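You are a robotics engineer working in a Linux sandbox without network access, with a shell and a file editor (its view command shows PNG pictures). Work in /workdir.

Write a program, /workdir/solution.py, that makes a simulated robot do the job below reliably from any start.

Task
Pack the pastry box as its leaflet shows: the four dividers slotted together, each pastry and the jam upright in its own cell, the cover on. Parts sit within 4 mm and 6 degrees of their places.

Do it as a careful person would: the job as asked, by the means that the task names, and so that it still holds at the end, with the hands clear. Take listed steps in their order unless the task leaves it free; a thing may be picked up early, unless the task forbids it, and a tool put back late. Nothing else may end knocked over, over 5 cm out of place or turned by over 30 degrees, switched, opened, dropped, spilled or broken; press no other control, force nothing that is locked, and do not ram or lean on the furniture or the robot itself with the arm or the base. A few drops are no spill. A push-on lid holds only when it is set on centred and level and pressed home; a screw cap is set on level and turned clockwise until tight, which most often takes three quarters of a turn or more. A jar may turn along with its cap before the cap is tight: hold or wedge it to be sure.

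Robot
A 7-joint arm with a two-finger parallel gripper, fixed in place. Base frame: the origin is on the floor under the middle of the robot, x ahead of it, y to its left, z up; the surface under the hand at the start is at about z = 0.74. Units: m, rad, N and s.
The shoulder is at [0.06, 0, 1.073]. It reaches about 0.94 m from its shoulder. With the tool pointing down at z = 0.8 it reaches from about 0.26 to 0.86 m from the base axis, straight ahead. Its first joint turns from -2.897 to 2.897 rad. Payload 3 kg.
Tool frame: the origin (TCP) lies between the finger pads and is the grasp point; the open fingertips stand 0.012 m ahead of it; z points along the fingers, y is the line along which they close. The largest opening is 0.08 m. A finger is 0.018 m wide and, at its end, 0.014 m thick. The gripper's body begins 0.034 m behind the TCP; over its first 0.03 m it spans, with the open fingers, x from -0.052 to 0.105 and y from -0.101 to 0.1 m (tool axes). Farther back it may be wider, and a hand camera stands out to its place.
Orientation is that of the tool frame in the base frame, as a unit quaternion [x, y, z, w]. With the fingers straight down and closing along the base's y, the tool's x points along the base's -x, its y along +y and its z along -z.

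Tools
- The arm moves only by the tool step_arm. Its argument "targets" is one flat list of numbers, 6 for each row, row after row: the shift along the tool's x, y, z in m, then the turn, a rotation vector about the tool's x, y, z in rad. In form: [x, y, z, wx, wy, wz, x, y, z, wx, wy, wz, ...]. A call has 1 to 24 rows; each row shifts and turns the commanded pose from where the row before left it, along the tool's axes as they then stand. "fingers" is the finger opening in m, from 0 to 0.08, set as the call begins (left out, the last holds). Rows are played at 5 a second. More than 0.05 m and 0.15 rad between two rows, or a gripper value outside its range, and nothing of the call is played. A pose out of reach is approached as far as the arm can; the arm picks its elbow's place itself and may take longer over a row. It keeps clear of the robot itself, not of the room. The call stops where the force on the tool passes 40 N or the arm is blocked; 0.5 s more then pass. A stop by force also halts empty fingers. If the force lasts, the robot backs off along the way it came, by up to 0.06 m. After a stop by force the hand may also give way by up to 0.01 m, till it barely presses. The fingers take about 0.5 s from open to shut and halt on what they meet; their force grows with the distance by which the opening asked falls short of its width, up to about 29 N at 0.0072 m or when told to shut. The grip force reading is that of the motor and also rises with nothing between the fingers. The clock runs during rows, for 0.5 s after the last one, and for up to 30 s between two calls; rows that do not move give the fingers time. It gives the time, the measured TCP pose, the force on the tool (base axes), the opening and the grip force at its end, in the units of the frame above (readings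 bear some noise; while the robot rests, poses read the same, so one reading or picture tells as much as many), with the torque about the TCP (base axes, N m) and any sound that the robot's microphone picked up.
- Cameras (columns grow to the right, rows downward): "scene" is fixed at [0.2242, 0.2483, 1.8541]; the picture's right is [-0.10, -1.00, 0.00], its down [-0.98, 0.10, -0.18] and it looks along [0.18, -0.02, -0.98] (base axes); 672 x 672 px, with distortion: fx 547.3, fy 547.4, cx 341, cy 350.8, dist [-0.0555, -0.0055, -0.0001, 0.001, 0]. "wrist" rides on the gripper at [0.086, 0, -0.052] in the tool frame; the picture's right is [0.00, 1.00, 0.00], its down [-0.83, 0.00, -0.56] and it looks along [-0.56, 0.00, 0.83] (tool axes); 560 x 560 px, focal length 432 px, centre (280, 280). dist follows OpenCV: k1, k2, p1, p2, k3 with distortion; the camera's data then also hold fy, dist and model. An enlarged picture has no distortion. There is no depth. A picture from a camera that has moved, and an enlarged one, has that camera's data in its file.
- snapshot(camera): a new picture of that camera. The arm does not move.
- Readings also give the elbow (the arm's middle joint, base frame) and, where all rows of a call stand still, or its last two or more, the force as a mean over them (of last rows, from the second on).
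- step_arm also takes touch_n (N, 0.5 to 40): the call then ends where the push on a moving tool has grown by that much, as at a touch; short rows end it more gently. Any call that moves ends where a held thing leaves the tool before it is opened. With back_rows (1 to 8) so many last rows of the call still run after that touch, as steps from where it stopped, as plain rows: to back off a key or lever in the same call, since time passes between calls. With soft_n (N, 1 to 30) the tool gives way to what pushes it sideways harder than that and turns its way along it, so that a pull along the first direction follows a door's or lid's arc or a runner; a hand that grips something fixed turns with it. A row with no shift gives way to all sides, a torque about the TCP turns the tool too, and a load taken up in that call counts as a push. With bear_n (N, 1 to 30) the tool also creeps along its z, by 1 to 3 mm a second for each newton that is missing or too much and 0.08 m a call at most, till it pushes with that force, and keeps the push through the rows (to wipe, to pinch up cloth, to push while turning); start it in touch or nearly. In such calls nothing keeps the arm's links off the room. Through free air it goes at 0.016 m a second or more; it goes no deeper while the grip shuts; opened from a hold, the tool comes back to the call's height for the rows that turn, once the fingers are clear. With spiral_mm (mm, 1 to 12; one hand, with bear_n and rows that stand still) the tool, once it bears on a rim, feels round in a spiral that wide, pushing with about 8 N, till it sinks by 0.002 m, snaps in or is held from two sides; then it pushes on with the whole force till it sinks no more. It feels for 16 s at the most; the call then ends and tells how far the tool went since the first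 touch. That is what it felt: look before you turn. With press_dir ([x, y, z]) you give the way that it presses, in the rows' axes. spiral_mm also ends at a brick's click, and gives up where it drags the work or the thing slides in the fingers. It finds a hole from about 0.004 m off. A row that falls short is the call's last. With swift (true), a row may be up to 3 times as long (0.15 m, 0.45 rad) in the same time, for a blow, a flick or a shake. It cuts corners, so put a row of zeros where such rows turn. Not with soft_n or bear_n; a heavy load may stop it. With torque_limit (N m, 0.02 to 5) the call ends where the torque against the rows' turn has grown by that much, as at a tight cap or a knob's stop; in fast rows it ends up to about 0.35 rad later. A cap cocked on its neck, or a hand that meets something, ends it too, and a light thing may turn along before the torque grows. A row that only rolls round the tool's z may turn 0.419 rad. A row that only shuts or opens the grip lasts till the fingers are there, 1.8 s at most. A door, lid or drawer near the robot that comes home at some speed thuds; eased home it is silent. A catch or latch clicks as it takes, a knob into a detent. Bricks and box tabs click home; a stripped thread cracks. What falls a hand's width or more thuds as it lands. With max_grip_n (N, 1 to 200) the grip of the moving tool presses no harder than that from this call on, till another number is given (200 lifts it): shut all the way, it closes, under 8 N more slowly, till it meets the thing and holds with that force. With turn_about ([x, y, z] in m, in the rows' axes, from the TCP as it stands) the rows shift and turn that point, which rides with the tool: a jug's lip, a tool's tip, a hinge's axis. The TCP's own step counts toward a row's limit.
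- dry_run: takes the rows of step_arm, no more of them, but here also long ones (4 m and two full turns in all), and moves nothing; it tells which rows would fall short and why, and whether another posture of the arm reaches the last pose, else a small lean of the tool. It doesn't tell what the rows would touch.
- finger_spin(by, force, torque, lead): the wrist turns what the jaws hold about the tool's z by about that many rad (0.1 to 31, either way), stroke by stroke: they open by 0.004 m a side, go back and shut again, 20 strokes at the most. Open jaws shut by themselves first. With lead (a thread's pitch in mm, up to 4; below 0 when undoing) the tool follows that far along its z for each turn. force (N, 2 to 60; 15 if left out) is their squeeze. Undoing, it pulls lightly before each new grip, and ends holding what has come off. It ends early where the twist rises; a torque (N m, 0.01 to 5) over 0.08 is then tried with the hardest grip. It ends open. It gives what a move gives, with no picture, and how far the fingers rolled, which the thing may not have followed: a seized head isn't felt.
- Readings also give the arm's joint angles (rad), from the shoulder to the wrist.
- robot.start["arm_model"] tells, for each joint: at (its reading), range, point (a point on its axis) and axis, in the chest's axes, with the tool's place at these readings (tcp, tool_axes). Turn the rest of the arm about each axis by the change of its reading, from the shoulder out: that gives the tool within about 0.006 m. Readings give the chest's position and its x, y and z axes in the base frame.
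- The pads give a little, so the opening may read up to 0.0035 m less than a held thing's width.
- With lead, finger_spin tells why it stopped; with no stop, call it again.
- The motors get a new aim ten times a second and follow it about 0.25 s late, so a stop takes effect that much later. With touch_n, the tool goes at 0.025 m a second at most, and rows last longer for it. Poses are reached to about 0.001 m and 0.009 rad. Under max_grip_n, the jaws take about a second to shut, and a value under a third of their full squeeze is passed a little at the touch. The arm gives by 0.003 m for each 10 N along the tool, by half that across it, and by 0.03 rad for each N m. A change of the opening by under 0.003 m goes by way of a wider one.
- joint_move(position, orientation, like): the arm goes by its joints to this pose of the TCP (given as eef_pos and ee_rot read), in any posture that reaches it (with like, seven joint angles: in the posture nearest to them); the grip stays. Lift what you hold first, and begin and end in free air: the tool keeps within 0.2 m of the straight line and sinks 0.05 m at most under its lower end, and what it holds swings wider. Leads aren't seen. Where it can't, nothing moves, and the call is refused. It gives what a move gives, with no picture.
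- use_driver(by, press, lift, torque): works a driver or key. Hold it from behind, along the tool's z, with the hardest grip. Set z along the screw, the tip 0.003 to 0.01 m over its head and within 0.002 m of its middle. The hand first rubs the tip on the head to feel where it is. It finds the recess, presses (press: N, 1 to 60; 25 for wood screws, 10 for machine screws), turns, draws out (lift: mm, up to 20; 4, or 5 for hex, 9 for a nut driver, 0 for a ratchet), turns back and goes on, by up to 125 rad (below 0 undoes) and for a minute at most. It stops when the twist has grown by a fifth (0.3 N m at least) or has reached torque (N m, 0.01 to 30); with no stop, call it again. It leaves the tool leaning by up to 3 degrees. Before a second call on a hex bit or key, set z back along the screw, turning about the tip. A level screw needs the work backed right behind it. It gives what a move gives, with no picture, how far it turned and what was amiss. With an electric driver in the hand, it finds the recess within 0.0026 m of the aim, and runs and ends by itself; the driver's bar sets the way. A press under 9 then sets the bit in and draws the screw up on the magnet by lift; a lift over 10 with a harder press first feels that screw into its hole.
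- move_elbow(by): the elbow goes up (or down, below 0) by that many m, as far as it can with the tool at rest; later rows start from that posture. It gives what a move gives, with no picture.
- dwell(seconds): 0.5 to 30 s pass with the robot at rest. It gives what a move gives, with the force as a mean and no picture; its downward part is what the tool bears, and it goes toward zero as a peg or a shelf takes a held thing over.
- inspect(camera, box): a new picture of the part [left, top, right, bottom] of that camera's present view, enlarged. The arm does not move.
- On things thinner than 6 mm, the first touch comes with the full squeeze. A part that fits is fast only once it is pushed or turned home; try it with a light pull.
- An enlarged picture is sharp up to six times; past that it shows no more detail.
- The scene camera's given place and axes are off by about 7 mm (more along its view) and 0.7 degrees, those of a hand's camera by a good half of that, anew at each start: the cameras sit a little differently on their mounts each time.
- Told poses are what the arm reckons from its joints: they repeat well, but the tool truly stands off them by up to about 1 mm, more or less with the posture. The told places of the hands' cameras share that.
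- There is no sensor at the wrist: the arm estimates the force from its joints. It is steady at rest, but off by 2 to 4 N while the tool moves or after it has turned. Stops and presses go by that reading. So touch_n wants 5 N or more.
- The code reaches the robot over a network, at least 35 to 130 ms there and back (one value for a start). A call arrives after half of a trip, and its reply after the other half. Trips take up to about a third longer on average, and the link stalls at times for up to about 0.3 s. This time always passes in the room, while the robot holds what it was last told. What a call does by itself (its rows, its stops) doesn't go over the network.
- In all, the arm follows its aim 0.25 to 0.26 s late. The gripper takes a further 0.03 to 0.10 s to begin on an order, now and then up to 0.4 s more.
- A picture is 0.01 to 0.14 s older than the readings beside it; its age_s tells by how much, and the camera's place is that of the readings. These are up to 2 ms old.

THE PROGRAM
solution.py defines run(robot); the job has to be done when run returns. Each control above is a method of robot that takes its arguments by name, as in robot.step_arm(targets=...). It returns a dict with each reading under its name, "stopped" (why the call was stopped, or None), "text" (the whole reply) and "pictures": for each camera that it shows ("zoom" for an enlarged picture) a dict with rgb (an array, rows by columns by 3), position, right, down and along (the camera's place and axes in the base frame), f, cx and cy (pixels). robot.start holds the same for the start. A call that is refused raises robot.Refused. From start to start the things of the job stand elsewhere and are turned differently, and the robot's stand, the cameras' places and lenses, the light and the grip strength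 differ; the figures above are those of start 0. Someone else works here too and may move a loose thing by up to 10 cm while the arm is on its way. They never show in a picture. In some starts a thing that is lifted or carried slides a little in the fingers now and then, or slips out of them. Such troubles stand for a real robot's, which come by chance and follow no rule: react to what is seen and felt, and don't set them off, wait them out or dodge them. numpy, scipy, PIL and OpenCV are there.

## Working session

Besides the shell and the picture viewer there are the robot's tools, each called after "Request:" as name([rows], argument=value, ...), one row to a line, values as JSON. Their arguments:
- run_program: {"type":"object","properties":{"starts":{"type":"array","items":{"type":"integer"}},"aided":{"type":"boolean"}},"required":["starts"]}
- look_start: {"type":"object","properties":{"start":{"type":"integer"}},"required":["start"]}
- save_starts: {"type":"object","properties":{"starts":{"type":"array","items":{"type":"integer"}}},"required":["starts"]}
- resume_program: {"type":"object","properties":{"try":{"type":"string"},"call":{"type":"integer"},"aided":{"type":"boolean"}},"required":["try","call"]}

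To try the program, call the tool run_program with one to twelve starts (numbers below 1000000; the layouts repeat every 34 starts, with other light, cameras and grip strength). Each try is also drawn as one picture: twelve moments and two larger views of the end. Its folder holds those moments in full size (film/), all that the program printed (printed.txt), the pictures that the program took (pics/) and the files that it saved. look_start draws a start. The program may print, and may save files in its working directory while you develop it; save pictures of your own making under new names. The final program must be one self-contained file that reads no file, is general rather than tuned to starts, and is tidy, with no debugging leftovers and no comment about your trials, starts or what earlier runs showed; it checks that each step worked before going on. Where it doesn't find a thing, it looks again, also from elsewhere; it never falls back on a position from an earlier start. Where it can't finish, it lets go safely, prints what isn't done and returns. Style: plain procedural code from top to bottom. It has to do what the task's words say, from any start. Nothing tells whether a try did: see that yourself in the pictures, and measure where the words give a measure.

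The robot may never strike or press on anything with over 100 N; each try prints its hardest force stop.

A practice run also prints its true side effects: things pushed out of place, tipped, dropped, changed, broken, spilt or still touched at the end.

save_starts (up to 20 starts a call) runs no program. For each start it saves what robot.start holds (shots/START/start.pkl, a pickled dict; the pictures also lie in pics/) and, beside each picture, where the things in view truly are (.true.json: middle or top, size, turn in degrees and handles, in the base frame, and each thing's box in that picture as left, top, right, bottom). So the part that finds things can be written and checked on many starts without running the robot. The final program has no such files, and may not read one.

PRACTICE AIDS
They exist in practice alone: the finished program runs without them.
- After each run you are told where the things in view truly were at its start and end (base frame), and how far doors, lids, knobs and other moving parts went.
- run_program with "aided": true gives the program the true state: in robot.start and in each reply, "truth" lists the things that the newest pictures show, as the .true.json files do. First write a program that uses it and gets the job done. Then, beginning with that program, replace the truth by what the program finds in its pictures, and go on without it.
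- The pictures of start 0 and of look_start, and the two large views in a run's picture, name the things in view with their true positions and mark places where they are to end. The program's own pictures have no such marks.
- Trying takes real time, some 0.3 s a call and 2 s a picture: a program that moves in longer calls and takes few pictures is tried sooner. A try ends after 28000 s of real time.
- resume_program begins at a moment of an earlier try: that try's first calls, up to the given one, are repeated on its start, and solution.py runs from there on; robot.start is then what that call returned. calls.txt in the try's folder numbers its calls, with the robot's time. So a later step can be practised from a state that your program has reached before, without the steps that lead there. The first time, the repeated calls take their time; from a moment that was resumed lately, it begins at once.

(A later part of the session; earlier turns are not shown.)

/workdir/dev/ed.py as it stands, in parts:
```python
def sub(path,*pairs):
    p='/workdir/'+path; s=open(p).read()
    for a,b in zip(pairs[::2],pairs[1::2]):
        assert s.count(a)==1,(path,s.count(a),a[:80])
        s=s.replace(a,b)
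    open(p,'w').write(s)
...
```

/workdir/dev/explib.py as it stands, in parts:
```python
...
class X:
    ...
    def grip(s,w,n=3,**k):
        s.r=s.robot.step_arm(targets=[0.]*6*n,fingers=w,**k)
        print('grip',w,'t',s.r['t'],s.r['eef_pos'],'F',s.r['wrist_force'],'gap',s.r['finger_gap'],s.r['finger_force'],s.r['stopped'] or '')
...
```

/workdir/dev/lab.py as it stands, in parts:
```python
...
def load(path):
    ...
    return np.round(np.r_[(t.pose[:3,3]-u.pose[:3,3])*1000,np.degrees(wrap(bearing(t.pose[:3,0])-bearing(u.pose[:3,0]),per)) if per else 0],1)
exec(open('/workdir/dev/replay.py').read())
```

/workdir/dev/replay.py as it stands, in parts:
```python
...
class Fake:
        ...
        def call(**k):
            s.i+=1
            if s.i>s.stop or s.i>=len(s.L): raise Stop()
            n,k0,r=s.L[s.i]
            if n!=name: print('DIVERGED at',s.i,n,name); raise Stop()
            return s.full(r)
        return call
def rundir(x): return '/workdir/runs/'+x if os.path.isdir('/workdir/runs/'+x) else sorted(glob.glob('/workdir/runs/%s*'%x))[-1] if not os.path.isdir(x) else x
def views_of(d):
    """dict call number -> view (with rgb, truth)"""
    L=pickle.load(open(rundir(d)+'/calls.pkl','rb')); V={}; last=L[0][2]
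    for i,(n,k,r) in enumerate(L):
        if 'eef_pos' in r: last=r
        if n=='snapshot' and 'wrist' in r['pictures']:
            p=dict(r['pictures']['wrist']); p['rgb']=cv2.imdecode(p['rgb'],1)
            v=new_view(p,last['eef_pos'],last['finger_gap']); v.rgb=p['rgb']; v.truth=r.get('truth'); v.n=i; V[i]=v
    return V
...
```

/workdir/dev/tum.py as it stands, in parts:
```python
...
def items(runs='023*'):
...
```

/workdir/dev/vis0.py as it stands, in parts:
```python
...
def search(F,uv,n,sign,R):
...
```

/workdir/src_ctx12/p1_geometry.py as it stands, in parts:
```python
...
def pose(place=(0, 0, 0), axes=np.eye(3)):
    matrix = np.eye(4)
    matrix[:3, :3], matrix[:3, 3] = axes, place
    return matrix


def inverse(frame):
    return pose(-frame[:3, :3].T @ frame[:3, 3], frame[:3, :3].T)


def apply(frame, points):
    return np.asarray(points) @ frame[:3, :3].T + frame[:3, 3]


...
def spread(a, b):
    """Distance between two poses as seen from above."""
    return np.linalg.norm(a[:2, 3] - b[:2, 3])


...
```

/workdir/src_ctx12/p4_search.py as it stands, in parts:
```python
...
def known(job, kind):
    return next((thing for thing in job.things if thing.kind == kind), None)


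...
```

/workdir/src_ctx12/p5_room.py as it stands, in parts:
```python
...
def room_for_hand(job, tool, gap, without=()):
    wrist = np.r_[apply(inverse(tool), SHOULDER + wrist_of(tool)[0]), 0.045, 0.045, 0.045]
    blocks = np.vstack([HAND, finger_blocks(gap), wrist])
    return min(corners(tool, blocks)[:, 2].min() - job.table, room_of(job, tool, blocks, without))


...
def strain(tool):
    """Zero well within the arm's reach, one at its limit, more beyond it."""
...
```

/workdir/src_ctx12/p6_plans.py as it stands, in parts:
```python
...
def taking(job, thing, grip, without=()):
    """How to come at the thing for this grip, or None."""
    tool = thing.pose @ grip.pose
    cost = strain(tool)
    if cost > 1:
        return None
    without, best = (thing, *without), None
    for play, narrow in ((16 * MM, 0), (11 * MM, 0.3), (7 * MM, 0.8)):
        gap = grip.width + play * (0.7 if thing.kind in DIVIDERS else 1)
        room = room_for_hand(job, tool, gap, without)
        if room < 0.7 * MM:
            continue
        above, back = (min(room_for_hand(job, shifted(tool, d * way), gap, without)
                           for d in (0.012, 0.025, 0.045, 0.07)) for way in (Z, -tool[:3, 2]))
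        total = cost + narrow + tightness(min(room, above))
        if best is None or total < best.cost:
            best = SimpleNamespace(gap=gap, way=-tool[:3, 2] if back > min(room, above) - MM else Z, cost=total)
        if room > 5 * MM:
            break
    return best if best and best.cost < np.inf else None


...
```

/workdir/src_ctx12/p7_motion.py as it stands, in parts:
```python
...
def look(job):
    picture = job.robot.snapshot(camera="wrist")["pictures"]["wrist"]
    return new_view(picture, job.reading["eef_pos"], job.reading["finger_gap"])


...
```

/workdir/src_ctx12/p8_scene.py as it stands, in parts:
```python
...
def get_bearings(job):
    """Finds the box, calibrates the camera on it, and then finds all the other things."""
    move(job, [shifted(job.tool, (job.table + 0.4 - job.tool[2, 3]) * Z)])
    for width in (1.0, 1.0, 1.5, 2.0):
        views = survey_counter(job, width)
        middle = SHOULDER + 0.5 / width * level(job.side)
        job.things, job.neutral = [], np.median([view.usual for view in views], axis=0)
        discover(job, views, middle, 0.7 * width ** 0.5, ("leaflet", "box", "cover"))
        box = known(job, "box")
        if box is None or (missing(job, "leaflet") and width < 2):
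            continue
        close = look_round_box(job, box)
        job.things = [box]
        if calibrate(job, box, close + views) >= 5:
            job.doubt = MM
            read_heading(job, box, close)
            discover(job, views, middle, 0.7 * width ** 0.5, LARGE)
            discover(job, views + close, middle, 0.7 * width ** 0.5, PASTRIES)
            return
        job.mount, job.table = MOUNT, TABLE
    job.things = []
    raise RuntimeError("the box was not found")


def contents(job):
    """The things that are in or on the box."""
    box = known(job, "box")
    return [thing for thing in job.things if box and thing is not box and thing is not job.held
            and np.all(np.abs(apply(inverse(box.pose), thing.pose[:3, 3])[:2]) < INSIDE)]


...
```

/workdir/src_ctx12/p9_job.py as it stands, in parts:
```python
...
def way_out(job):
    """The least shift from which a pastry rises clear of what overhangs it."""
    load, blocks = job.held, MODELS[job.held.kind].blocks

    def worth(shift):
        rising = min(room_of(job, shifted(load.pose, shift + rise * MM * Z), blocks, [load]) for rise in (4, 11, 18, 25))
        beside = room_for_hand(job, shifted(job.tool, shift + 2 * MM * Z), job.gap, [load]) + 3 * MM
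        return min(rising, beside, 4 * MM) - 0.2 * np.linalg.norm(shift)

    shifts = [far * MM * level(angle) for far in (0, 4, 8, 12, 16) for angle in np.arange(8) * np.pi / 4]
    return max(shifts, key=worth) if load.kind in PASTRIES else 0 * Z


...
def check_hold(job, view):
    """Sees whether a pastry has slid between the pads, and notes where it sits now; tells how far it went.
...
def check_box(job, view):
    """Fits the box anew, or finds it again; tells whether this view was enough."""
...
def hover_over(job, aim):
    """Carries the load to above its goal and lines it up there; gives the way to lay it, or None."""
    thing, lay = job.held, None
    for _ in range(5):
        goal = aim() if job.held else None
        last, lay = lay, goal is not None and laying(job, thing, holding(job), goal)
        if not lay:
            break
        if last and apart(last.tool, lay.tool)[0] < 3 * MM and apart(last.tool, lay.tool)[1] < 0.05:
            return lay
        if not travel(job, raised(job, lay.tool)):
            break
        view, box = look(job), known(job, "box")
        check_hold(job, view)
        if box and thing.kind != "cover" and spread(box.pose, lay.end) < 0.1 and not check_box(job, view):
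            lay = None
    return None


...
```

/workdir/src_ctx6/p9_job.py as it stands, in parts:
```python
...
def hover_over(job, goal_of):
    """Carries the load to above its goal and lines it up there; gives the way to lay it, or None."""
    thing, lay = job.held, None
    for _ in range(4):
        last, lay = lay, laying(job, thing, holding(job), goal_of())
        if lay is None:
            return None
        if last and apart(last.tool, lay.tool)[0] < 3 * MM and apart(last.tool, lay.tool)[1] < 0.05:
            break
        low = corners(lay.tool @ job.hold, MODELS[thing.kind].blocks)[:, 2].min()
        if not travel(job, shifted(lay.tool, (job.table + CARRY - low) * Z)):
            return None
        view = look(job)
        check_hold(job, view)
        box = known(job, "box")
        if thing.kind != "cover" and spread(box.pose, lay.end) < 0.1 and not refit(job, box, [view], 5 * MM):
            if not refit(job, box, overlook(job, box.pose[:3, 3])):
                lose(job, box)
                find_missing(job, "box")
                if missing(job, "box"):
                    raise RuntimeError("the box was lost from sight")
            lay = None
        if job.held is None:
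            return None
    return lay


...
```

View /workdir/view/a.png

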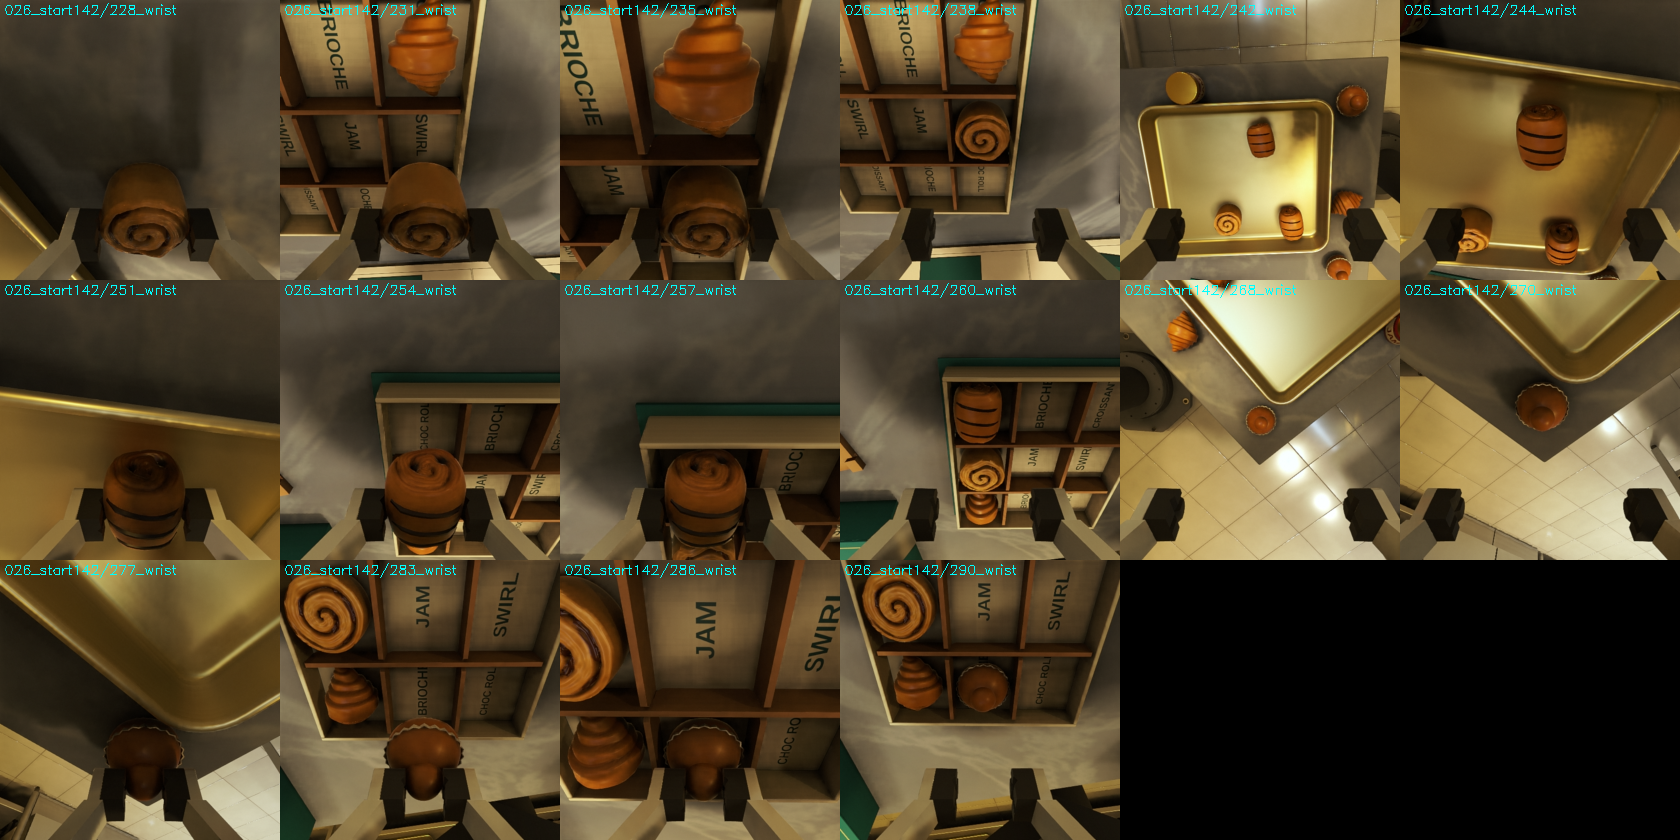

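```bash
cd /workdir && grep -h "TRUTH" runs/02[0-5]*/debug.txt | sed 's/.*TRUTH//' | tr '\n' ' ' | cut -c1-2500; echo; python - <<'E'
import glob,re,collections,numpy as np
S=collections.defaultdict(list)
for f in sorted(glob.glob('/workdir/runs/02[0-5]*/debug.txt')):
    g=None;drop=None
    for l in open(f):
        m=re.search(r'(?:grasp|pick_up) (\w+)@.*tip(-?\d+) across(\d+)',l)
        if m: g=(m.group(1),int(m.group(2)),int(m.group(3)) if m.group(1) in('choco','crois') else 0)
        m=re.search(r'= lower True drop (\S+)',l)
        if m: drop=float(m.group(1))
        m=re.search(r'= check_laid (\w+)@.*misfit (\S+) off \[(\S+) (\S+) (\S+)\] (\S+)',l)
        if m and g and drop is not None and g[0]==m.group(1) and float(m.group(2))<5: S[g].append([float(m.group(i)) for i in (3,4,6)]+[drop]); drop=None
for g,v in sorted(S.items()):
    v=np.array(v)
    if len(v)>3: print(g,len(v),'sd',v[:,:3].std(0).round(1),'max',np.abs(v[:,:3]).max(0),'drop',v[:,3].mean().round(1))
E
```

```text
 ? 'types.SimpleNamespace' object has no attribute 'last'  ? 'types.SimpleNamespace' object has no attribute 'last'  []  ['lon 11.2mm 2deg t90', 'lon 13.2mm 1deg t90', 'sho 9.3mm 12deg t90', 'sho 1.3mm 2deg t90', 'cro 2.7mm 2deg t0', 'cho 3.3mm 1deg t9', 'bri 2.1mm 0deg t9', 'cho 3.3mm 1deg t10', 'cro 2.0mm 1deg t11', 'cov 272.3mm 75deg t0']  ? 'types.SimpleNamespace' object has no attribute 'last'  ? 'types.SimpleNamespace' object has no attribute 'last'  []  []  ['lon 4.6mm 0deg t90', 'sho 0.8mm 1deg t7', 'sho 0.8mm 2deg t8', 'cho 2.3mm 2deg t7', 'swi 1.6mm 0deg t6', 'cro 2.2mm 1deg t7']  ['cho 5.5mm 3deg t0']  ['cho 3.4mm 1deg t0']  ['swi 3.3mm 0deg t0']  []  ['cho 3.6mm 4deg t0']  ['lon 10.4mm 1deg t90', 'sho 1.4mm 1deg t4', 'cho 3.7mm 1deg t8', 'swi 2.2mm 0deg t6', 'cro 2.8mm 1deg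 t8']  []  ['cro 1.1mm 4deg t0', 'swi 3.0mm 0deg t0']  []  []  []  []  ? 'types.SimpleNamespace' object has no attribute 'last'  ['cho 2.9mm 1deg t0']  []  ['cro 1.7mm 9deg t0']  []  []  []  []  ? 'types.SimpleNamespace' object has no attribute 'last'  ? 'types.SimpleNamespace' object has no attribute 'last'  ? 'types.SimpleNamespace' object has no attribute 'last'  ? 'types.SimpleNamespace' object has no attribute 'last'  ? 'types.SimpleNamespace' object has no attribute 'last'  ? 'types.SimpleNamespace' object has no attribute 'last'  []  []  ['cho 7.4mm 4deg t0']  ? 'types.SimpleNamespace' object has no attribute 'last'  []  []  []  ['cro 1.2mm 4deg t0']  ? 'types.SimpleNamespace' object has no attribute 'last'  []  ? 'types.SimpleNamespace' object has no attribute 'last'  ['cro 2.9mm 1deg t0']  ? 'types.SimpleNamespace' object has no attribute 'last'  ? 'types.SimpleNamespace' object has no attribute 'last'  []  ['lon 0.2mm 1deg t5']  []  ? 'types.SimpleNamespace' object has no attribute 'last' 

('brioc', 27, 0) 88 sd [1.  0.7 0. ] max [6.9 4.6 0. ] drop 0.0
('choco', 11, 90) 43 sd [0.6 0.6 1.2] max [1.6 1.6 3.7] drop 12.8
('choco', 13, 0) 15 sd [0.6 1.5 0.8] max [2.1 3.3 2. ] drop 10.8
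('choco', 17, 0) 7 sd [0.3 0.9 0.5] max [0.8 2.2 0.9] drop 11.8
('choco', 17, 90) 7 sd [1.  0.8 0.5] max [2.2 1.5 2.7] drop 6.3
('choco', 20, 0) 4 sd [3.2 1.9 0.6] max [4.7 3.1 0.8] drop 4.0
('choco', 23, 0) 6 sd [0.9 0.9 0.3] max [1.7 2.3 0.5] drop 4.1
('cover', 55, 0) 14 sd [0.6 0.5 0.2] max [1.3 1.4 0.3] drop 0.0
('crois', 14, 90) 69 sd [0.9 0.7 1.8] max [3.5 2.4 9.7] drop 9.9
('crois', 16, 90) 12 sd [1.3 0.5 1.2] max [3.9 1.2 2.4] drop 8.1
('jam', 22, 0) 40 sd [0.4 0.9 0. ] max [1.1 4.1 0. ] drop 0.3
('jam', 32, 0) 4 sd [0.4 1.1 0. ] max [0.6 2.2 0. ] drop 0.0
('short', -5, 0) 30 sd [1.2 0.7 0.3] max [2.  2.9 0.5] drop 0.0
('short', -1, 0) 11 sd [0.9 0.9 0.3] max [1.3 2.9 0.6] drop 0.0
('swirl', 18, 0) 70 sd [0.8 1.2 0. ] max [4.1 3.9 0. ] drop 4.7
('swirl', 21, 0) 11 sd [0.4 1.3 0. ] max [0.9 2.7 0. ] drop 1.5
('swirl', 22, 0) 8 sd [0.5 1.6 0. ] max [0.9 3.3 0. ] drop 0.1
```

```bash
cd /workdir && N=45 W=130 python dev/sum.py 025_start10 | grep -v WAYOUT
```

```text
   17 found box@[330 484 740] m0.83 s1.00 err[8 -1 0] 0deg
   17 found cover@[69 579 740] m0.86 s1.00 err[7 3 0] 180deg
   158 STOP stopped in row 16: the held thing left the tool; the commanded pose is [0.3768 0.3782 0.8203] [-1.4 0.4 -0.1] 0.0193
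   159 lose crois@[377 379 795] m0.74 s0.84 err[-45 47 56] 28deg tilt113
   159 SABOTAGE drop croissant
   181 found crois@[429 338 759] m0.56 s1.00 err[-6 -2 2] -104deg tilt113 TUMBLED99
   187 grasp crois@[592 280 741] m0.77 s0.99 err[-1 -0 -0] 1deg u0 tip14 across90 lean18 spin1.0 r0.60 cost1.9 gap53 PARK[0.540 0.289] t0
   236 SABOTAGE drop swirl
   237 TRUE mini cinnamon swirl now [0.309, 0.475, 0.81] -75.0 0 nearest old 29 mm
   238 TRUE mini cinnamon swirl now [0.331, 0.496, 0.763] -59.0 89 nearest old 56 mm
   239 lose swirl@[290 498 795] m0.76 s0.53 err[-41 2 47] tilt89
   255 found swirl@[318 486 764] m0.61 s0.99 err[-1 -2 0] tilt89 TUMBLED92
   260 grasp swirl@[318 486 764] m0.61 s0.99 err[-1 -2 0] tilt89 u-2 tip8 across9 lean25 spin3.1 r0.56 cost2.7 gap62 TUMBLED92 PARK[0.282
   269 TRUE pastry box now [0.315, 0.488, 0.752] 58.0 0 nearest old 8 mm
   269 TRUE long divider now [0.293, 0.502, 0.753] -122.0 0 nearest old 7 mm
   269 TRUE short divider now [0.294, 0.469, 0.799] -41.0 173 nearest old 16 mm
   269 TRUE long divider now [0.335, 0.475, 0.804] -131.0 3 nearest old 12 mm
   269 TRUE short divider now [0.335, 0.517, 0.802] -41.0 173 nearest old 7 mm
   269 TRUE mini croissant now [0.237, 0.461, 0.759] 59.0 0 nearest old 7 mm
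   270 TRUE short divider now [0.293, 0.627, 0.768] -41.0 166 nearest old 123 mm
   270 TRUE long divider now [0.33, 0.636, 0.771] -123.0 14 nearest old 92 mm
   270 TRUE short divider now [0.326, 0.678, 0.763] -37.0 169 nearest old 61 mm
   272 lose swirl@[282 672 804] m0.38 s0.46 err[-13 4 57] tilt90
   305 lose box@[322 486 740] m0.37 s0.81 err[7 -3 -0] 0deg
   338 OUT ["out of reach, approached as far as the arm can: row 23 (row 23: the arm would meet the robot's body; short by 0.009 m and 0.
   339 OUT ["out of reach, approached as far as the arm can: row 1 (row 1: the arm would meet the robot's body; short by 0.009 m and 0.12
   340 OUT ["out of reach, approached as far as the arm can: row 1 (row 1: the arm would meet the robot's body; short by 0.0 m and 0.105 
   342 OUT ["out of reach, approached as far as the arm can: row 1 (row 1: the arm would meet the robot's body; short by 0.009 m and 0.12
   343 OUT ["out of reach, approached as far as the arm can: row 1 (row 1: the arm would meet the robot's body; short by 0.0 m and 0.105 
   393 = find_missing ['swirl'] (202s)
   499 = find_missing ['swirl'] (160s)
   544 found swirl@[294 653 760] m0.55 s1.00 err[-0 -1 1] tilt90 TUMBLED88
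   579 SABOTAGE drop chocolate roll
   580 TRUE mini chocolate roll now [0.362, 0.519, 0.81] -122.0 1 nearest old 30 mm
   581 TRUE mini chocolate roll now [0.362, 0.519, 0.758] -122.0 0 nearest old 52 mm
   582 lose choco@[332 524 794] m0.76 s0.91 err[-30 5 52] -0deg
   711 = find_missing ['chocolate roll'] (190s)
   728 TRUE short divider now [0.286, 0.628, 0.774] -39.0 168 nearest old 9 mm
   728 TRUE long divider now [0.325, 0.636, 0.769] -126.0 11 nearest old 5 mm
   729 = lower False drop 13.3 off [0.7 1.2 10.7] F [-0.5 0.3 3.6] (4s)
   730 TRUE short divider now [0.286, 0.628, 0.768] -39.0 164 nearest old 6 mm
   735 = lower False drop 13.3 off [0.8 1.0 11.3] F [0.2 -0.6 1.6]
   ... 68 more
```

```bash
cd /workdir && cat dev/pics.py; sed -n '/^255/,/^272/p' runs/025_start10/debug.txt | cut -c1-190 | head -20; N=16 W=170 python dev/sum.py 025_start54 | grep -v WAYOUT; python - <<'E'
import pickle
for d,a,b in(('10',240,273),):
    L=pickle.load(open('/workdir/runs/025_start%s/calls.pkl'%d,'rb'))
    print([i for i in range(a,b) if L[i][0]=='snapshot'])
    for i in range(262,271):
        r=L[i][2]
        if 'eef_pos' in r: print(i,r['eef_pos'],r['wrist_force'],r['finger_gap'],r['finger_force'])
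E
```

```text
# python dev/pics.py RUN size call... -> view/a.png (plain pictures)
import sys; exec(open('/workdir/dev/lab.py').read())
V=views_of(sys.argv[1]); S=int(sys.argv[2]); ims=[]
for c in sys.argv[3:]:
    k=min((k for k in V if k>=int(c)),default=max(V)); ims.append(label(cv2.resize(V[k].rgb[:,:,::-1],(S,S),interpolation=cv2.INTER_AREA).copy(),str(k)))
sheet('/workdir/view/a.png',ims,min(len(ims),max(1,1400//S)))
255  528   found swirl@[318 486 764] m0.61 s0.99 err[-1 -2 0] tilt89 TUMBLED92
255  528 = find_missing [] (26s)
255  528 fill 5 swirl ---------- real 478s
255  528   = side_step True (6s)
260  551   = side_step True (5s)
260  551   grasp swirl@[318 486 764] m0.61 s0.99 err[-1 -2 0] tilt89 u-2 tip8 across9 lean25 spin3.1 r0.56 cost2.7 gap62 TUMBLED92 PARK[0.282 0.673] t27
262  559     refit approach True swirl@[319 487 764] m0.61 s0.66 err[0 -1 0] tilt89 moved 1.4 1.4
262  559     refit approach True swirl@[318 487 764] m0.52 s0.83 err[-0 -1 0] tilt89 moved 0.7 0.4
268  572     refit take_hold None swirl@[324 483 763] m0.38 s0.46 err[7 -6 -1] tilt89 moved 0.0 0.0
268  572   = grasp True gap 49.6 (11s)
268  572   WAYOUT [-8.0 0.0 0.0]
269  574   TRUE pastry box now [0.315, 0.488, 0.752] 58.0 0 nearest old 8 mm
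269  574   TRUE long divider now [0.293, 0.502, 0.753] -122.0 0 nearest old 7 mm
269  574   TRUE short divider now [0.294, 0.469, 0.799] -41.0 173 nearest old 16 mm
269  574   TRUE long divider now [0.335, 0.475, 0.804] -131.0 3 nearest old 12 mm
269  574   TRUE short divider now [0.335, 0.517, 0.802] -41.0 173 nearest old 7 mm
269  574   TRUE mini croissant now [0.237, 0.461, 0.759] 59.0 0 nearest old 7 mm
270  578   TRUE short divider now [0.293, 0.627, 0.768] -41.0 166 nearest old 123 mm
270  578   TRUE long divider now [0.33, 0.636, 0.771] -123.0 14 nearest old 92 mm
270  578   TRUE short divider now [0.326, 0.678, 0.763] -37.0 169 nearest old 61 mm
== 025_start54 fills 22 2 END real 1492s Stopped: the swirl did not get into its place Not in place: 
   17 found box@[263 466 740] m0.88 s0.90 err[-3 4 0] 180deg
   34 = get_bearings missing ['long divider', 'short divider', 'jam'] (141s)
   38 OUT ["out of reach, approached as far as the arm can: row 23 (row 23: the arm would meet the robot's body; short by 0.007 m and 0.087 rad)"] [2.855, -0.538, -0.761, 2.606
   39 OUT ["out of reach, approached as far as the arm can: row 1 (row 1: the arm would meet the robot's body; short by 0.01 m and 0.122 rad)"] [2.855, -0.538, -0.761, 2.606, -
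   40 OUT ["out of reach, approached as far as the arm can: row 1 (row 1: the arm would meet the robot's body; short by 0.0 m and 0.105 rad)"] [2.855, -0.538, -0.761, 2.606, -0
   42 OUT ["out of reach, approached as far as the arm can: row 2 (row 2: the arm would meet the robot's body; short by 0.009 m and 0.105 rad)"] [2.855, -0.538, -0.761, 2.606, 
   43 OUT ["out of reach, approached as far as the arm can: row 1 (row 1: the arm would meet the robot's body; short by 0.0 m and 0.105 rad)"] [2.855, -0.538, -0.761, 2.606, -0
   60 = find_missing ['long divider', 'short divider'] (34s)
   183 = grasp False gap 52.9 (7s)
   197 SABOTAGE drop croissant
   199 TRUE mini croissant now [0.401, 0.593, 0.756] 73.0 0 nearest old 63 mm
   199 TRUE mini croissant now [0.343, 0.456, 0.757] 155.0 112 nearest old 126 mm
   200 lose crois@[325 449 795] m0.73 s0.85 err[-18 -7 54] 53deg tilt112
   206 lose crois@[437 542 741] m0.11 s0.99 err[36 -51 1] -10deg
   218 found crois@[344 443 764] m0.56 s0.93 err[0 2 1] -1deg tilt112 TUMBLED112
   231 grasp crois@[345 442 764] m0.56 s0.93 err[1 1 1] -1deg tilt112 u10 tip8 across160 lean28 spin-0.8 r0.53 cost5.3 gap42 TUMBLED112 PARK[0.444 0.496] t70
   ... 127 more
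[242, 245, 247, 249, 251, 255, 260, 262, 268]
263 [0.3532, 0.5149, 0.8405] [-2.8, 2.7, -5.9] 0.0616 0.0
264 [0.3532, 0.5148, 0.8404] [-3.2, 2.7, -5.9] 0.0616 0.1
265 [0.3323, 0.4941, 0.7765] [-0.5, -0.4, 0.8] 0.0616 0.1
266 [0.3324, 0.4941, 0.7768] [-0.4, -1.0, 1.6] 0.0498 5.0
267 [0.3324, 0.4941, 0.7768] [-0.5, -1.1, 1.7] 0.0496 5.1
269 [0.3243, 0.4941, 0.8282] [-0.9, -0.1, -0.8] 0.0496 4.6
270 [0.2741, 0.6716, 0.8221] [4.0, -3.5, 0.9] 0.0266 0.1
```

```bash
cd /workdir && python dev/pics.py 025_start10 350 247 260 262 268 && cp view/a.png view/b.png && sed -n '/^231/,/^24[5-9]/p' runs/025_start54/debug.txt | cut -c1-150 | head -14; python dev/pics.py 025_start54 350 212 231 233 239 && python -c "
import cv2,numpy as np
cv2.imwrite('/workdir/view/a.png',np.vstack([cv2.imread('/workdir/view/b.png'),cv2.imread('/workdir/view/a.png')]))"
```

```text
Shell command timed out.
Tool interaction exceeded 880.0 seconds.
```

View /workdir/view/a.png

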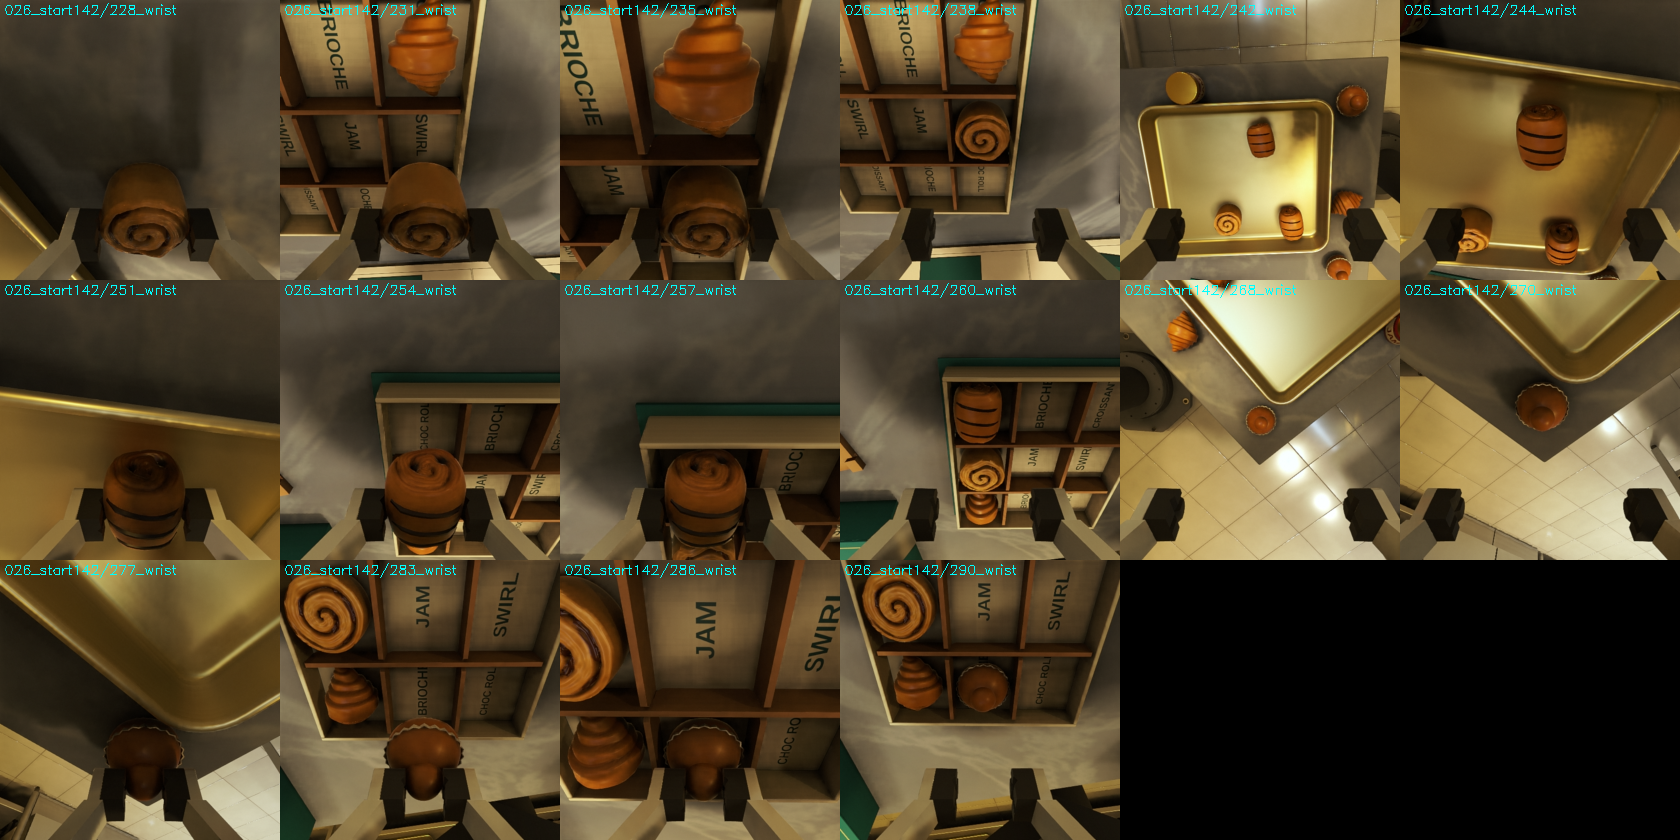

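```bash

```

```text
(no output)
```

```bash
cd /workdir && free -g | head -2 && ps aux --sort=-%mem | head -3 | cut -c1-150; df -h /workdir | tail -1; ls -la runs/025_start10/calls.pkl; cat > dev/pics.py <<'E'
# python dev/pics.py RUN size call... -> view/a.png (plain pictures)
import sys,pickle,glob,cv2,numpy as np
d=sorted(glob.glob('/workdir/runs/%s*'%sys.argv[1]))[0]; S=int(sys.argv[2]); ims=[]
L=pickle.load(open(d+'/calls.pkl','rb')); K=[i for i,l in enumerate(L) if l[0]=='snapshot']
for c in sys.argv[3:]:
    k=min((k for k in K if k>=int(c)),default=max(K)); im=cv2.resize(cv2.imdecode(L[k][2]['pictures']['wrist']['rgb'],1)[:,:,::-1],(S,S),interpolation=cv2.INTER_AREA).copy()
    cv2.putText(im,str(k),(3,13),0,0.45,(255,255,255),1,cv2.LINE_AA); ims.append(im)
cols=min(len(ims),max(1,1400//S))
while len(ims)%cols: ims.append(np.zeros_like(ims[0]))
cv2.imwrite('/workdir/view/a.png',np.vstack([np.hstack(ims[i:i+cols]) for i in range(0,len(ims),cols)]))
E
python - <<'E'
import re
s=open('/workdir/dev/replay.py').read()
s=s.replace("def views_of(d):","def views_of(d,keep=lambda i:i<700):").replace("if n=='snapshot' and 'wrist' in r['pictures']:","if n=='snapshot' and 'wrist' in r['pictures'] and keep(i):")
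open('/workdir/dev/replay.py','w').write(s)
E
```

```text
               total        used        free      shared  buff/cache   available
Mem:               3           0           3           0           0           3
USER       PID %CPU %MEM    VSZ   RSS TTY      STAT START   TIME COMMAND
root         1  0.3  0.3  67192 12924 ?        S<Ll Dec22   2:31 /process_api --firecracker-init --addr 0.0.0.0:2024 --max-ws-buffer-size 32768 --bloc
/dev/vda        252G   11G   71G  14% /
-rw-r--r-- 1 agent agent 431459386 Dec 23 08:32 runs/025_start10/calls.pkl
```

```bash
cd /workdir && timeout 100 python dev/pics.py 025_start10 350 247 260 262 268 && cp view/a.png view/b.png && sed -n '/^231/,/^24[5-9]/p' runs/025_start54/debug.txt | cut -c1-150 | head -14; timeout 100 python dev/pics.py 025_start54 350 212 231 233 239 && python -c "
import cv2,numpy as np
cv2.imwrite('/workdir/view/a.png',np.vstack([cv2.imread('/workdir/view/b.png'),cv2.imread('/workdir/view/a.png')]))"
```

```text
231  500   = side_step True (11s)
231  500   grasp crois@[345 442 764] m0.56 s0.93 err[1 1 1] -1deg tilt112 u10 tip8 across160 lean28 spin-0.8 r0.53 cost5.3 gap42 TUMBLED112 PARK[0.444
233  508     refit approach True crois@[346 442 764] m0.78 s0.87 err[1 1 1] 1deg tilt112 moved 1.0 2.2
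233  508     refit approach True crois@[346 442 764] m0.82 s0.90 err[1 1 1] 2deg tilt112 moved 0.6 0.7
233  508     refit approach True pan@[476 283 741] m0.83 s0.43 err[1 2 0] -0deg moved 0.1 0.0
239  522     refit take_hold False crois@[342 456 760] m0.28 s0.53 err[-4 16 -3] 7deg tilt112 moved 0.0 0.0
239  522   = grasp True gap 33.4 (12s)
239  522   WAYOUT [11.3 -11.3 0.0]
240  524   TRUE pastry box now [0.277, 0.449, 0.752] -150.0 0 nearest old 17 mm
240  524   TRUE long divider now [0.265, 0.472, 0.753] 30.0 0 nearest old 17 mm
240  524   TRUE short divider now [0.305, 0.464, 0.808] -59.0 168 nearest old 19 mm
240  524   TRUE long divider now [0.292, 0.425, 0.813] 31.0 5 nearest old 22 mm
240  524   TRUE short divider now [0.251, 0.432, 0.808] -59.0 168 nearest old 20 mm
241  528   TRUE short divider now [0.321, 0.461, 0.774] -23.0 179 nearest old 31 mm
```

View /workdir/view/a.png

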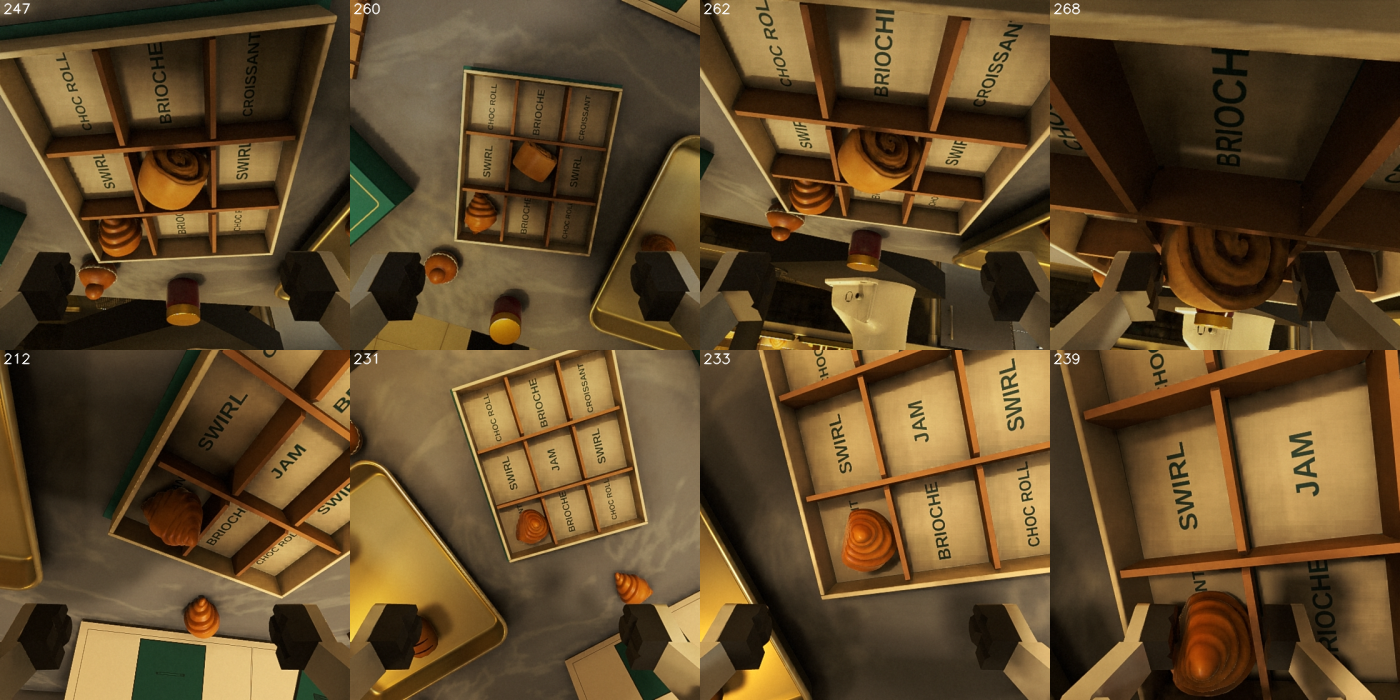

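```bash
cd /workdir && cat dev/ed.py && python - <<'E'
import sys; sys.path.insert(0,'dev'); from ed import *
sub('src/p6_plans.py','''    """How to come at the thing for this grip, or None."""
    tool = thing.pose @ grip.pose
    cost = strain(tool)
    if cost > 1:
        return None
    without, best = (thing, *without), None
''','''    """How to come at the thing for this grip without catching anything else between the fingers, or None."""
    tool, without, best = thing.pose @ grip.pose, (thing, *without), None
    cost = strain(tool)
    if cost > 1 or room_for_hand(job, tool, grip.width - 2 * MM, without) < 0.7 * MM:
        return None
''')
sub('src/p8_scene.py','''def contents(job):
    """The things that are in or on the box."""
    box = known(job, "box")
    return [thing for thing in job.things if box and thing is not box and thing is not job.held
            and np.all(np.abs(apply(inverse(box.pose), thing.pose[:3, 3])[:2]) < INSIDE)]
''','''def over_box(job, frame):
    box = known(job, "box")
    return box is not None and np.all(np.abs(apply(inverse(box.pose), frame[:3, 3])[:2]) < INSIDE)


def contents(job):
    """The things that are in or on the box."""
    return [thing for thing in job.things if thing.kind != "box" and thing is not job.held and over_box(job, thing.pose)]
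''')
sub('src/p9_job.py','''    return max(shifts, key=worth) if load.kind in PASTRIES else 0 * Z''','''    return max(shifts, key=worth) if load.kind in PASTRIES and not over_box(job, load.pose) else 0 * Z''',
'''    box = known(job, "box")
    boxed = box and spread(box.pose, lay.end) < 0.1
''','''    boxed = over_box(job, lay.end)
''','''        view, box = look(job), known(job, "box")
        check_hold(job, view)
        if box and thing.kind != "cover" and spread(box.pose, lay.end) < 0.1 and not check_box(job, view):''','''        view = look(job)
        check_hold(job, view)
        if thing.kind != "cover" and over_box(job, lay.end) and not check_box(job, view):''')
E
cat dev/t7.py; N=14 W=130 timeout 60 python dev/sum.py 025_start35 | grep -v "WAYOUT\|OUT"; cat dev/t56.py
```

```text
def sub(path,*pairs):
    p='/workdir/'+path; s=open(p).read()
    for a,b in zip(pairs[::2],pairs[1::2]):
        assert s.count(a)==1,(path,s.count(a),a[:80])
        s=s.replace(a,b)
    open(p,'w').write(s)
def between(path,a,b,new):
    p='/workdir/'+path; s=open(p).read(); i=s.index(a); j=s.index(b,i+1) if b else len(s)
    open(p,'w').write(s[:i]+new+s[j:])
exec(open('dev/lab.py').read())
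LAY=pickle.load(open('dev/layouts.pkl','rb'))
def desc(p):
    g=p.grip; st=posture(p.thing.pose@g.pose); tip=apply(g.pose,7*MM*Z)
    return '%s%s r%.2f c%.1f u%d tip%d ac%d lean%d gap%d'%('' if p.spot is None else 'PARK ',p.thing.kind[:5],np.hypot(p.thing.pose[0,3]-.06,p.thing.pose[1,3]),p.cost,round(tip[0]/MM),round(tip[2]/MM-5),round(np.degrees(bearing(g.pose[:3,1])))%180,np.degrees(np.linalg.norm(st[4:])),p.take.gap/MM)
for i in map(int,sys.argv[1:]):
    T=true_things(LAY[i%34]); rng=np.random.default_rng(i)
    job=SimpleNamespace(things=T,table=.74,held=None,places=places_in_box(),tool=np.eye(4)); box=known(job,'box'); job.side=bearing(box.pose[:3,3]-SHOULDER); out=[]; t0=time.time()
    if i>=34:
        for t in T:
            if t.kind in PASTRIES and rng.random()<.6:
                for _ in range(20):
                    P=pose(t.pose[:3,3]+rng.uniform(.04,.1)*level(rng.uniform(0,6.28)),turn(rng.normal(0,.1)*Z)@t.pose[:3,:3]); P[2,3]=ground(job,P[:3,3])
                    if P[2,3]<.7425 and room_of(job,shifted(P,MM*Z),MODELS[t.kind].blocks,[t])>.003 and np.hypot(P[0,3]-.06,P[1,3])<.9: t.pose=P; break
    for place in job.places:
        for k in range(5):
            if not [t for t in T if t.kind==place.kind and t not in contents(job)]: break
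            p=next_move(job,place)
            if p is None:
                t=[t for t in T if t.kind==place.kind and t not in contents(job)][0]; out.append('NONE %s r%.2f %s'%(t.kind,np.hypot(t.pose[0,3]-.06,t.pose[1,3]),sorted((round(separation(t.pose,MODELS[t.kind].blocks,u.pose,MODELS[u.kind].blocks)*1000),u.kind) for u in T if u is not t)[:3])); t.pose=goal_of(job,place); break
            if (p.spot is not None or p.cost>3.6) and (i<34 or p.cost>3.6): out.append(desc(p))
            if p.spot is None or is_flat(p.thing): p.thing.pose=goal_of(job,place); break
            p.thing.pose=p.spot
        else: out.append('LOOP '+place.kind)
    print(i,'%.0fs'%(time.time()-t0),' | '.join(out),flush=True)
   155 SABOTAGE tilt croissant
   156 TRUE mini croissant now [0.653, 0.13, 0.756] -140.0 108 nearest old 72 mm
   156 lose crois@[625 85 805] m0.71 s0.84 err[-37 -32 53] -91deg tilt108
   173 found crois@[666 125 762] m0.62 s1.00 err[1 1 0] -4deg tilt113 TUMBLED114
   208 STOP stopped in row 5: the held thing left the tool; the commanded pose is [0.6776 -0.0056 0.8250] [0.3 0.5 0.5] 0.022
   209 lose swirl@[678 -6 795] m0.74 s0.40 err[5 14 55]
   253 TRUE mini chocolate roll now [0.362, 0.226, 0.755] 62.0 0 nearest old 93 mm
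   256 lose choco@[285 276 740] m0.10 s1.00 err[-77 50 1] 1deg
   256 = grasp False gap 80.0 (5s)
   329 SABOTAGE drop jam
   330 TRUE mini jam pot now [0.446, 0.334, 0.817] 150.0 0 nearest old 30 mm
   331 TRUE mini jam pot now [0.446, 0.334, 0.784] 150.0 0 nearest old 33 mm
   332 lose jam@[421 351 796] m0.75 s0.53 err[-25 17 33]
   ... 29 more
exec(open('dev/lab.py').read())
d=sys.argv[1]
J=[]
_nm=next_move
def next_move(job,place):
    r=_nm(job,place)
    if r is None:
        job.robot=None; job.gripped=None
        for t in job.things+job.lost: t.tag=id(t)
        pickle.dump((job,place),open('/tmp/job_%s.pkl'%d,'wb')); raise Stop()
    return r
try: run(Fake('runs/'+d))
except Stop: print('stopped')
```

```bash
cd /workdir && (timeout 550 python dev/t7.py $(seq 0 33) > /tmp/t7a.txt 2>&1 &) ; N=40 W=120 timeout 60 python dev/sum.py 025_start35 | grep -v "WAYOUT\|OUT" | sed -n 13,30p; cat dev/t54.py; sed -n 1,40p dev/tum.py
```

```text
   331 TRUE mini jam pot now [0.446, 0.334, 0.784] 150.0 0 nearest old 33 mm
   332 lose jam@[421 351 796] m0.75 s0.53 err[-25 17 33]
   386 SABOTAGE drop brioche
   387 TRUE mini brioche now [0.494, 0.36, 0.814] 21.0 0 nearest old 30 mm
   388 TRUE mini brioche now [0.493, 0.362, 0.762] 20.0 0 nearest old 52 mm
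   389 lose brioc@[475 383 795] m0.66 s0.75 err[-18 21 53]
   505 = find_missing ['brioche'] (186s)
   505 = side_step False
   620 = find_missing ['brioche'] (182s)
   620 = side_step False
   734 = find_missing ['brioche'] (181s)
   734 = side_step False
   842 found brioc@[503 360 767] m0.58 s1.00 err[-8 1 -2] TUMBLED112
   845 grasp brioc@[503 360 767] m0.58 s1.00 err[-8 1 -2] u-11 tip12 across104 lean0 spin-0.4 r0.56 cost5.3 gap53 TUMBLED112 PA
   854 = grasp False gap 53.1 (14s)
   857 grasp brioc@[502 361 767] m0.51 s0.88 err[-11 -0 -2] u-7 tip3 across107 lean12 spin-0.4 r0.56 cost5.2 gap54 TUMBLED112 P
   868 = grasp False gap 53.9 (11s)
   871 grasp brioc@[503 365 767] m0.55 s0.91 err[-9 -1 -2] u-5 tip-2 across104 lean12 spin-0.2 r0.57 cost5.0 gap54 TUMBLED112 P
exec(open('/workdir/dev/tum.py').read())
R={**pickle.load(open('/tmp/RTrue.pkl','rb')),**pickle.load(open('/tmp/RFalse.pkl','rb'))}
for o in items(sys.argv[1]):
    if o.name not in R or o.tilt<10: continue
    if len(sys.argv)>2 and o.kind[:4] not in sys.argv[2:] and o.name not in sys.argv[2:]: continue
    job=o.job; t=new_thing(o.kind,R[o.name][0]); job.things.append(t); job.side=bearing(known(job,'box').pose[:3,3]-SHOULDER); job.tool=np.eye(4); t0=time.time()
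    n=len(grips_of(t)); t1=time.time()
    p=setting_aside(job,t,None)
    if p is None: print('%-5s %s %3d'%(o.name,o.kind[:5],o.tilt),'NONE',n,len(takings(job,t))); continue
    st=posture(t.pose@p.grip.pose); lay=laying(job,t,p.grip,p.spot); s2=posture(lay.tool)
    print('%-5s %s %3d %s'%(o.name,o.kind[:5],o.tilt,'box' if ground(job,o.c)>job.table+.002 else '   '),'n%4d cost %.1f w%.0f lean%2.0f spin%4.1f gap%.0f -> tilt %3.0f lean%2.0f spin%4.1f r%.2f drop%2.0f  %.0f+%.0fs'%(n,p.cost,p.grip.width/MM,np.degrees(np.linalg.norm(st[4:])),st[3],p.take.gap/MM,np.degrees(np.arccos(p.spot[2,2])),np.degrees(np.linalg.norm(s2[4:])),s2[3],s2[1],lay.drop/MM,t1-t0,time.time()-t1),flush=True)
exec(open('/workdir/dev/lab.py').read())
def items(runs='023*'):
    for d in sorted(glob.glob('/workdir/runs/'+runs)):
        I=pickle.load(open(d+'/items.pkl','rb')); V=views_of(d)
        for k,it in enumerate(I):
            n0,n1,n2=it['calls']; o=SimpleNamespace(**it); o.name='%s.%d'%(d.split('start')[1],k)
            o.far=[V[n] for n in V if n0<n<=n1]; o.close=[V[n] for n in V if n1<n<=n2]
            for v in o.close[-1:]:
                T=[t for t in v.truth or [] if t['name']==o.truth['name']]
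                if T: o.truth=min(T,key=lambda t:np.linalg.norm(np.array(t['centre'])-o.truth['centre']))
            o.c=np.array(o.truth['centre']); o.tilt=o.truth['tilt']
            o.job=SimpleNamespace(mount=o.mount,table=o.table,neutral=np.median([V[n].usual for n in sorted(V)[:5]],axis=0),doubt=.001,held=None,lost=[],things=[new_thing(k,p) for k,p in o.things])
            yield o
```

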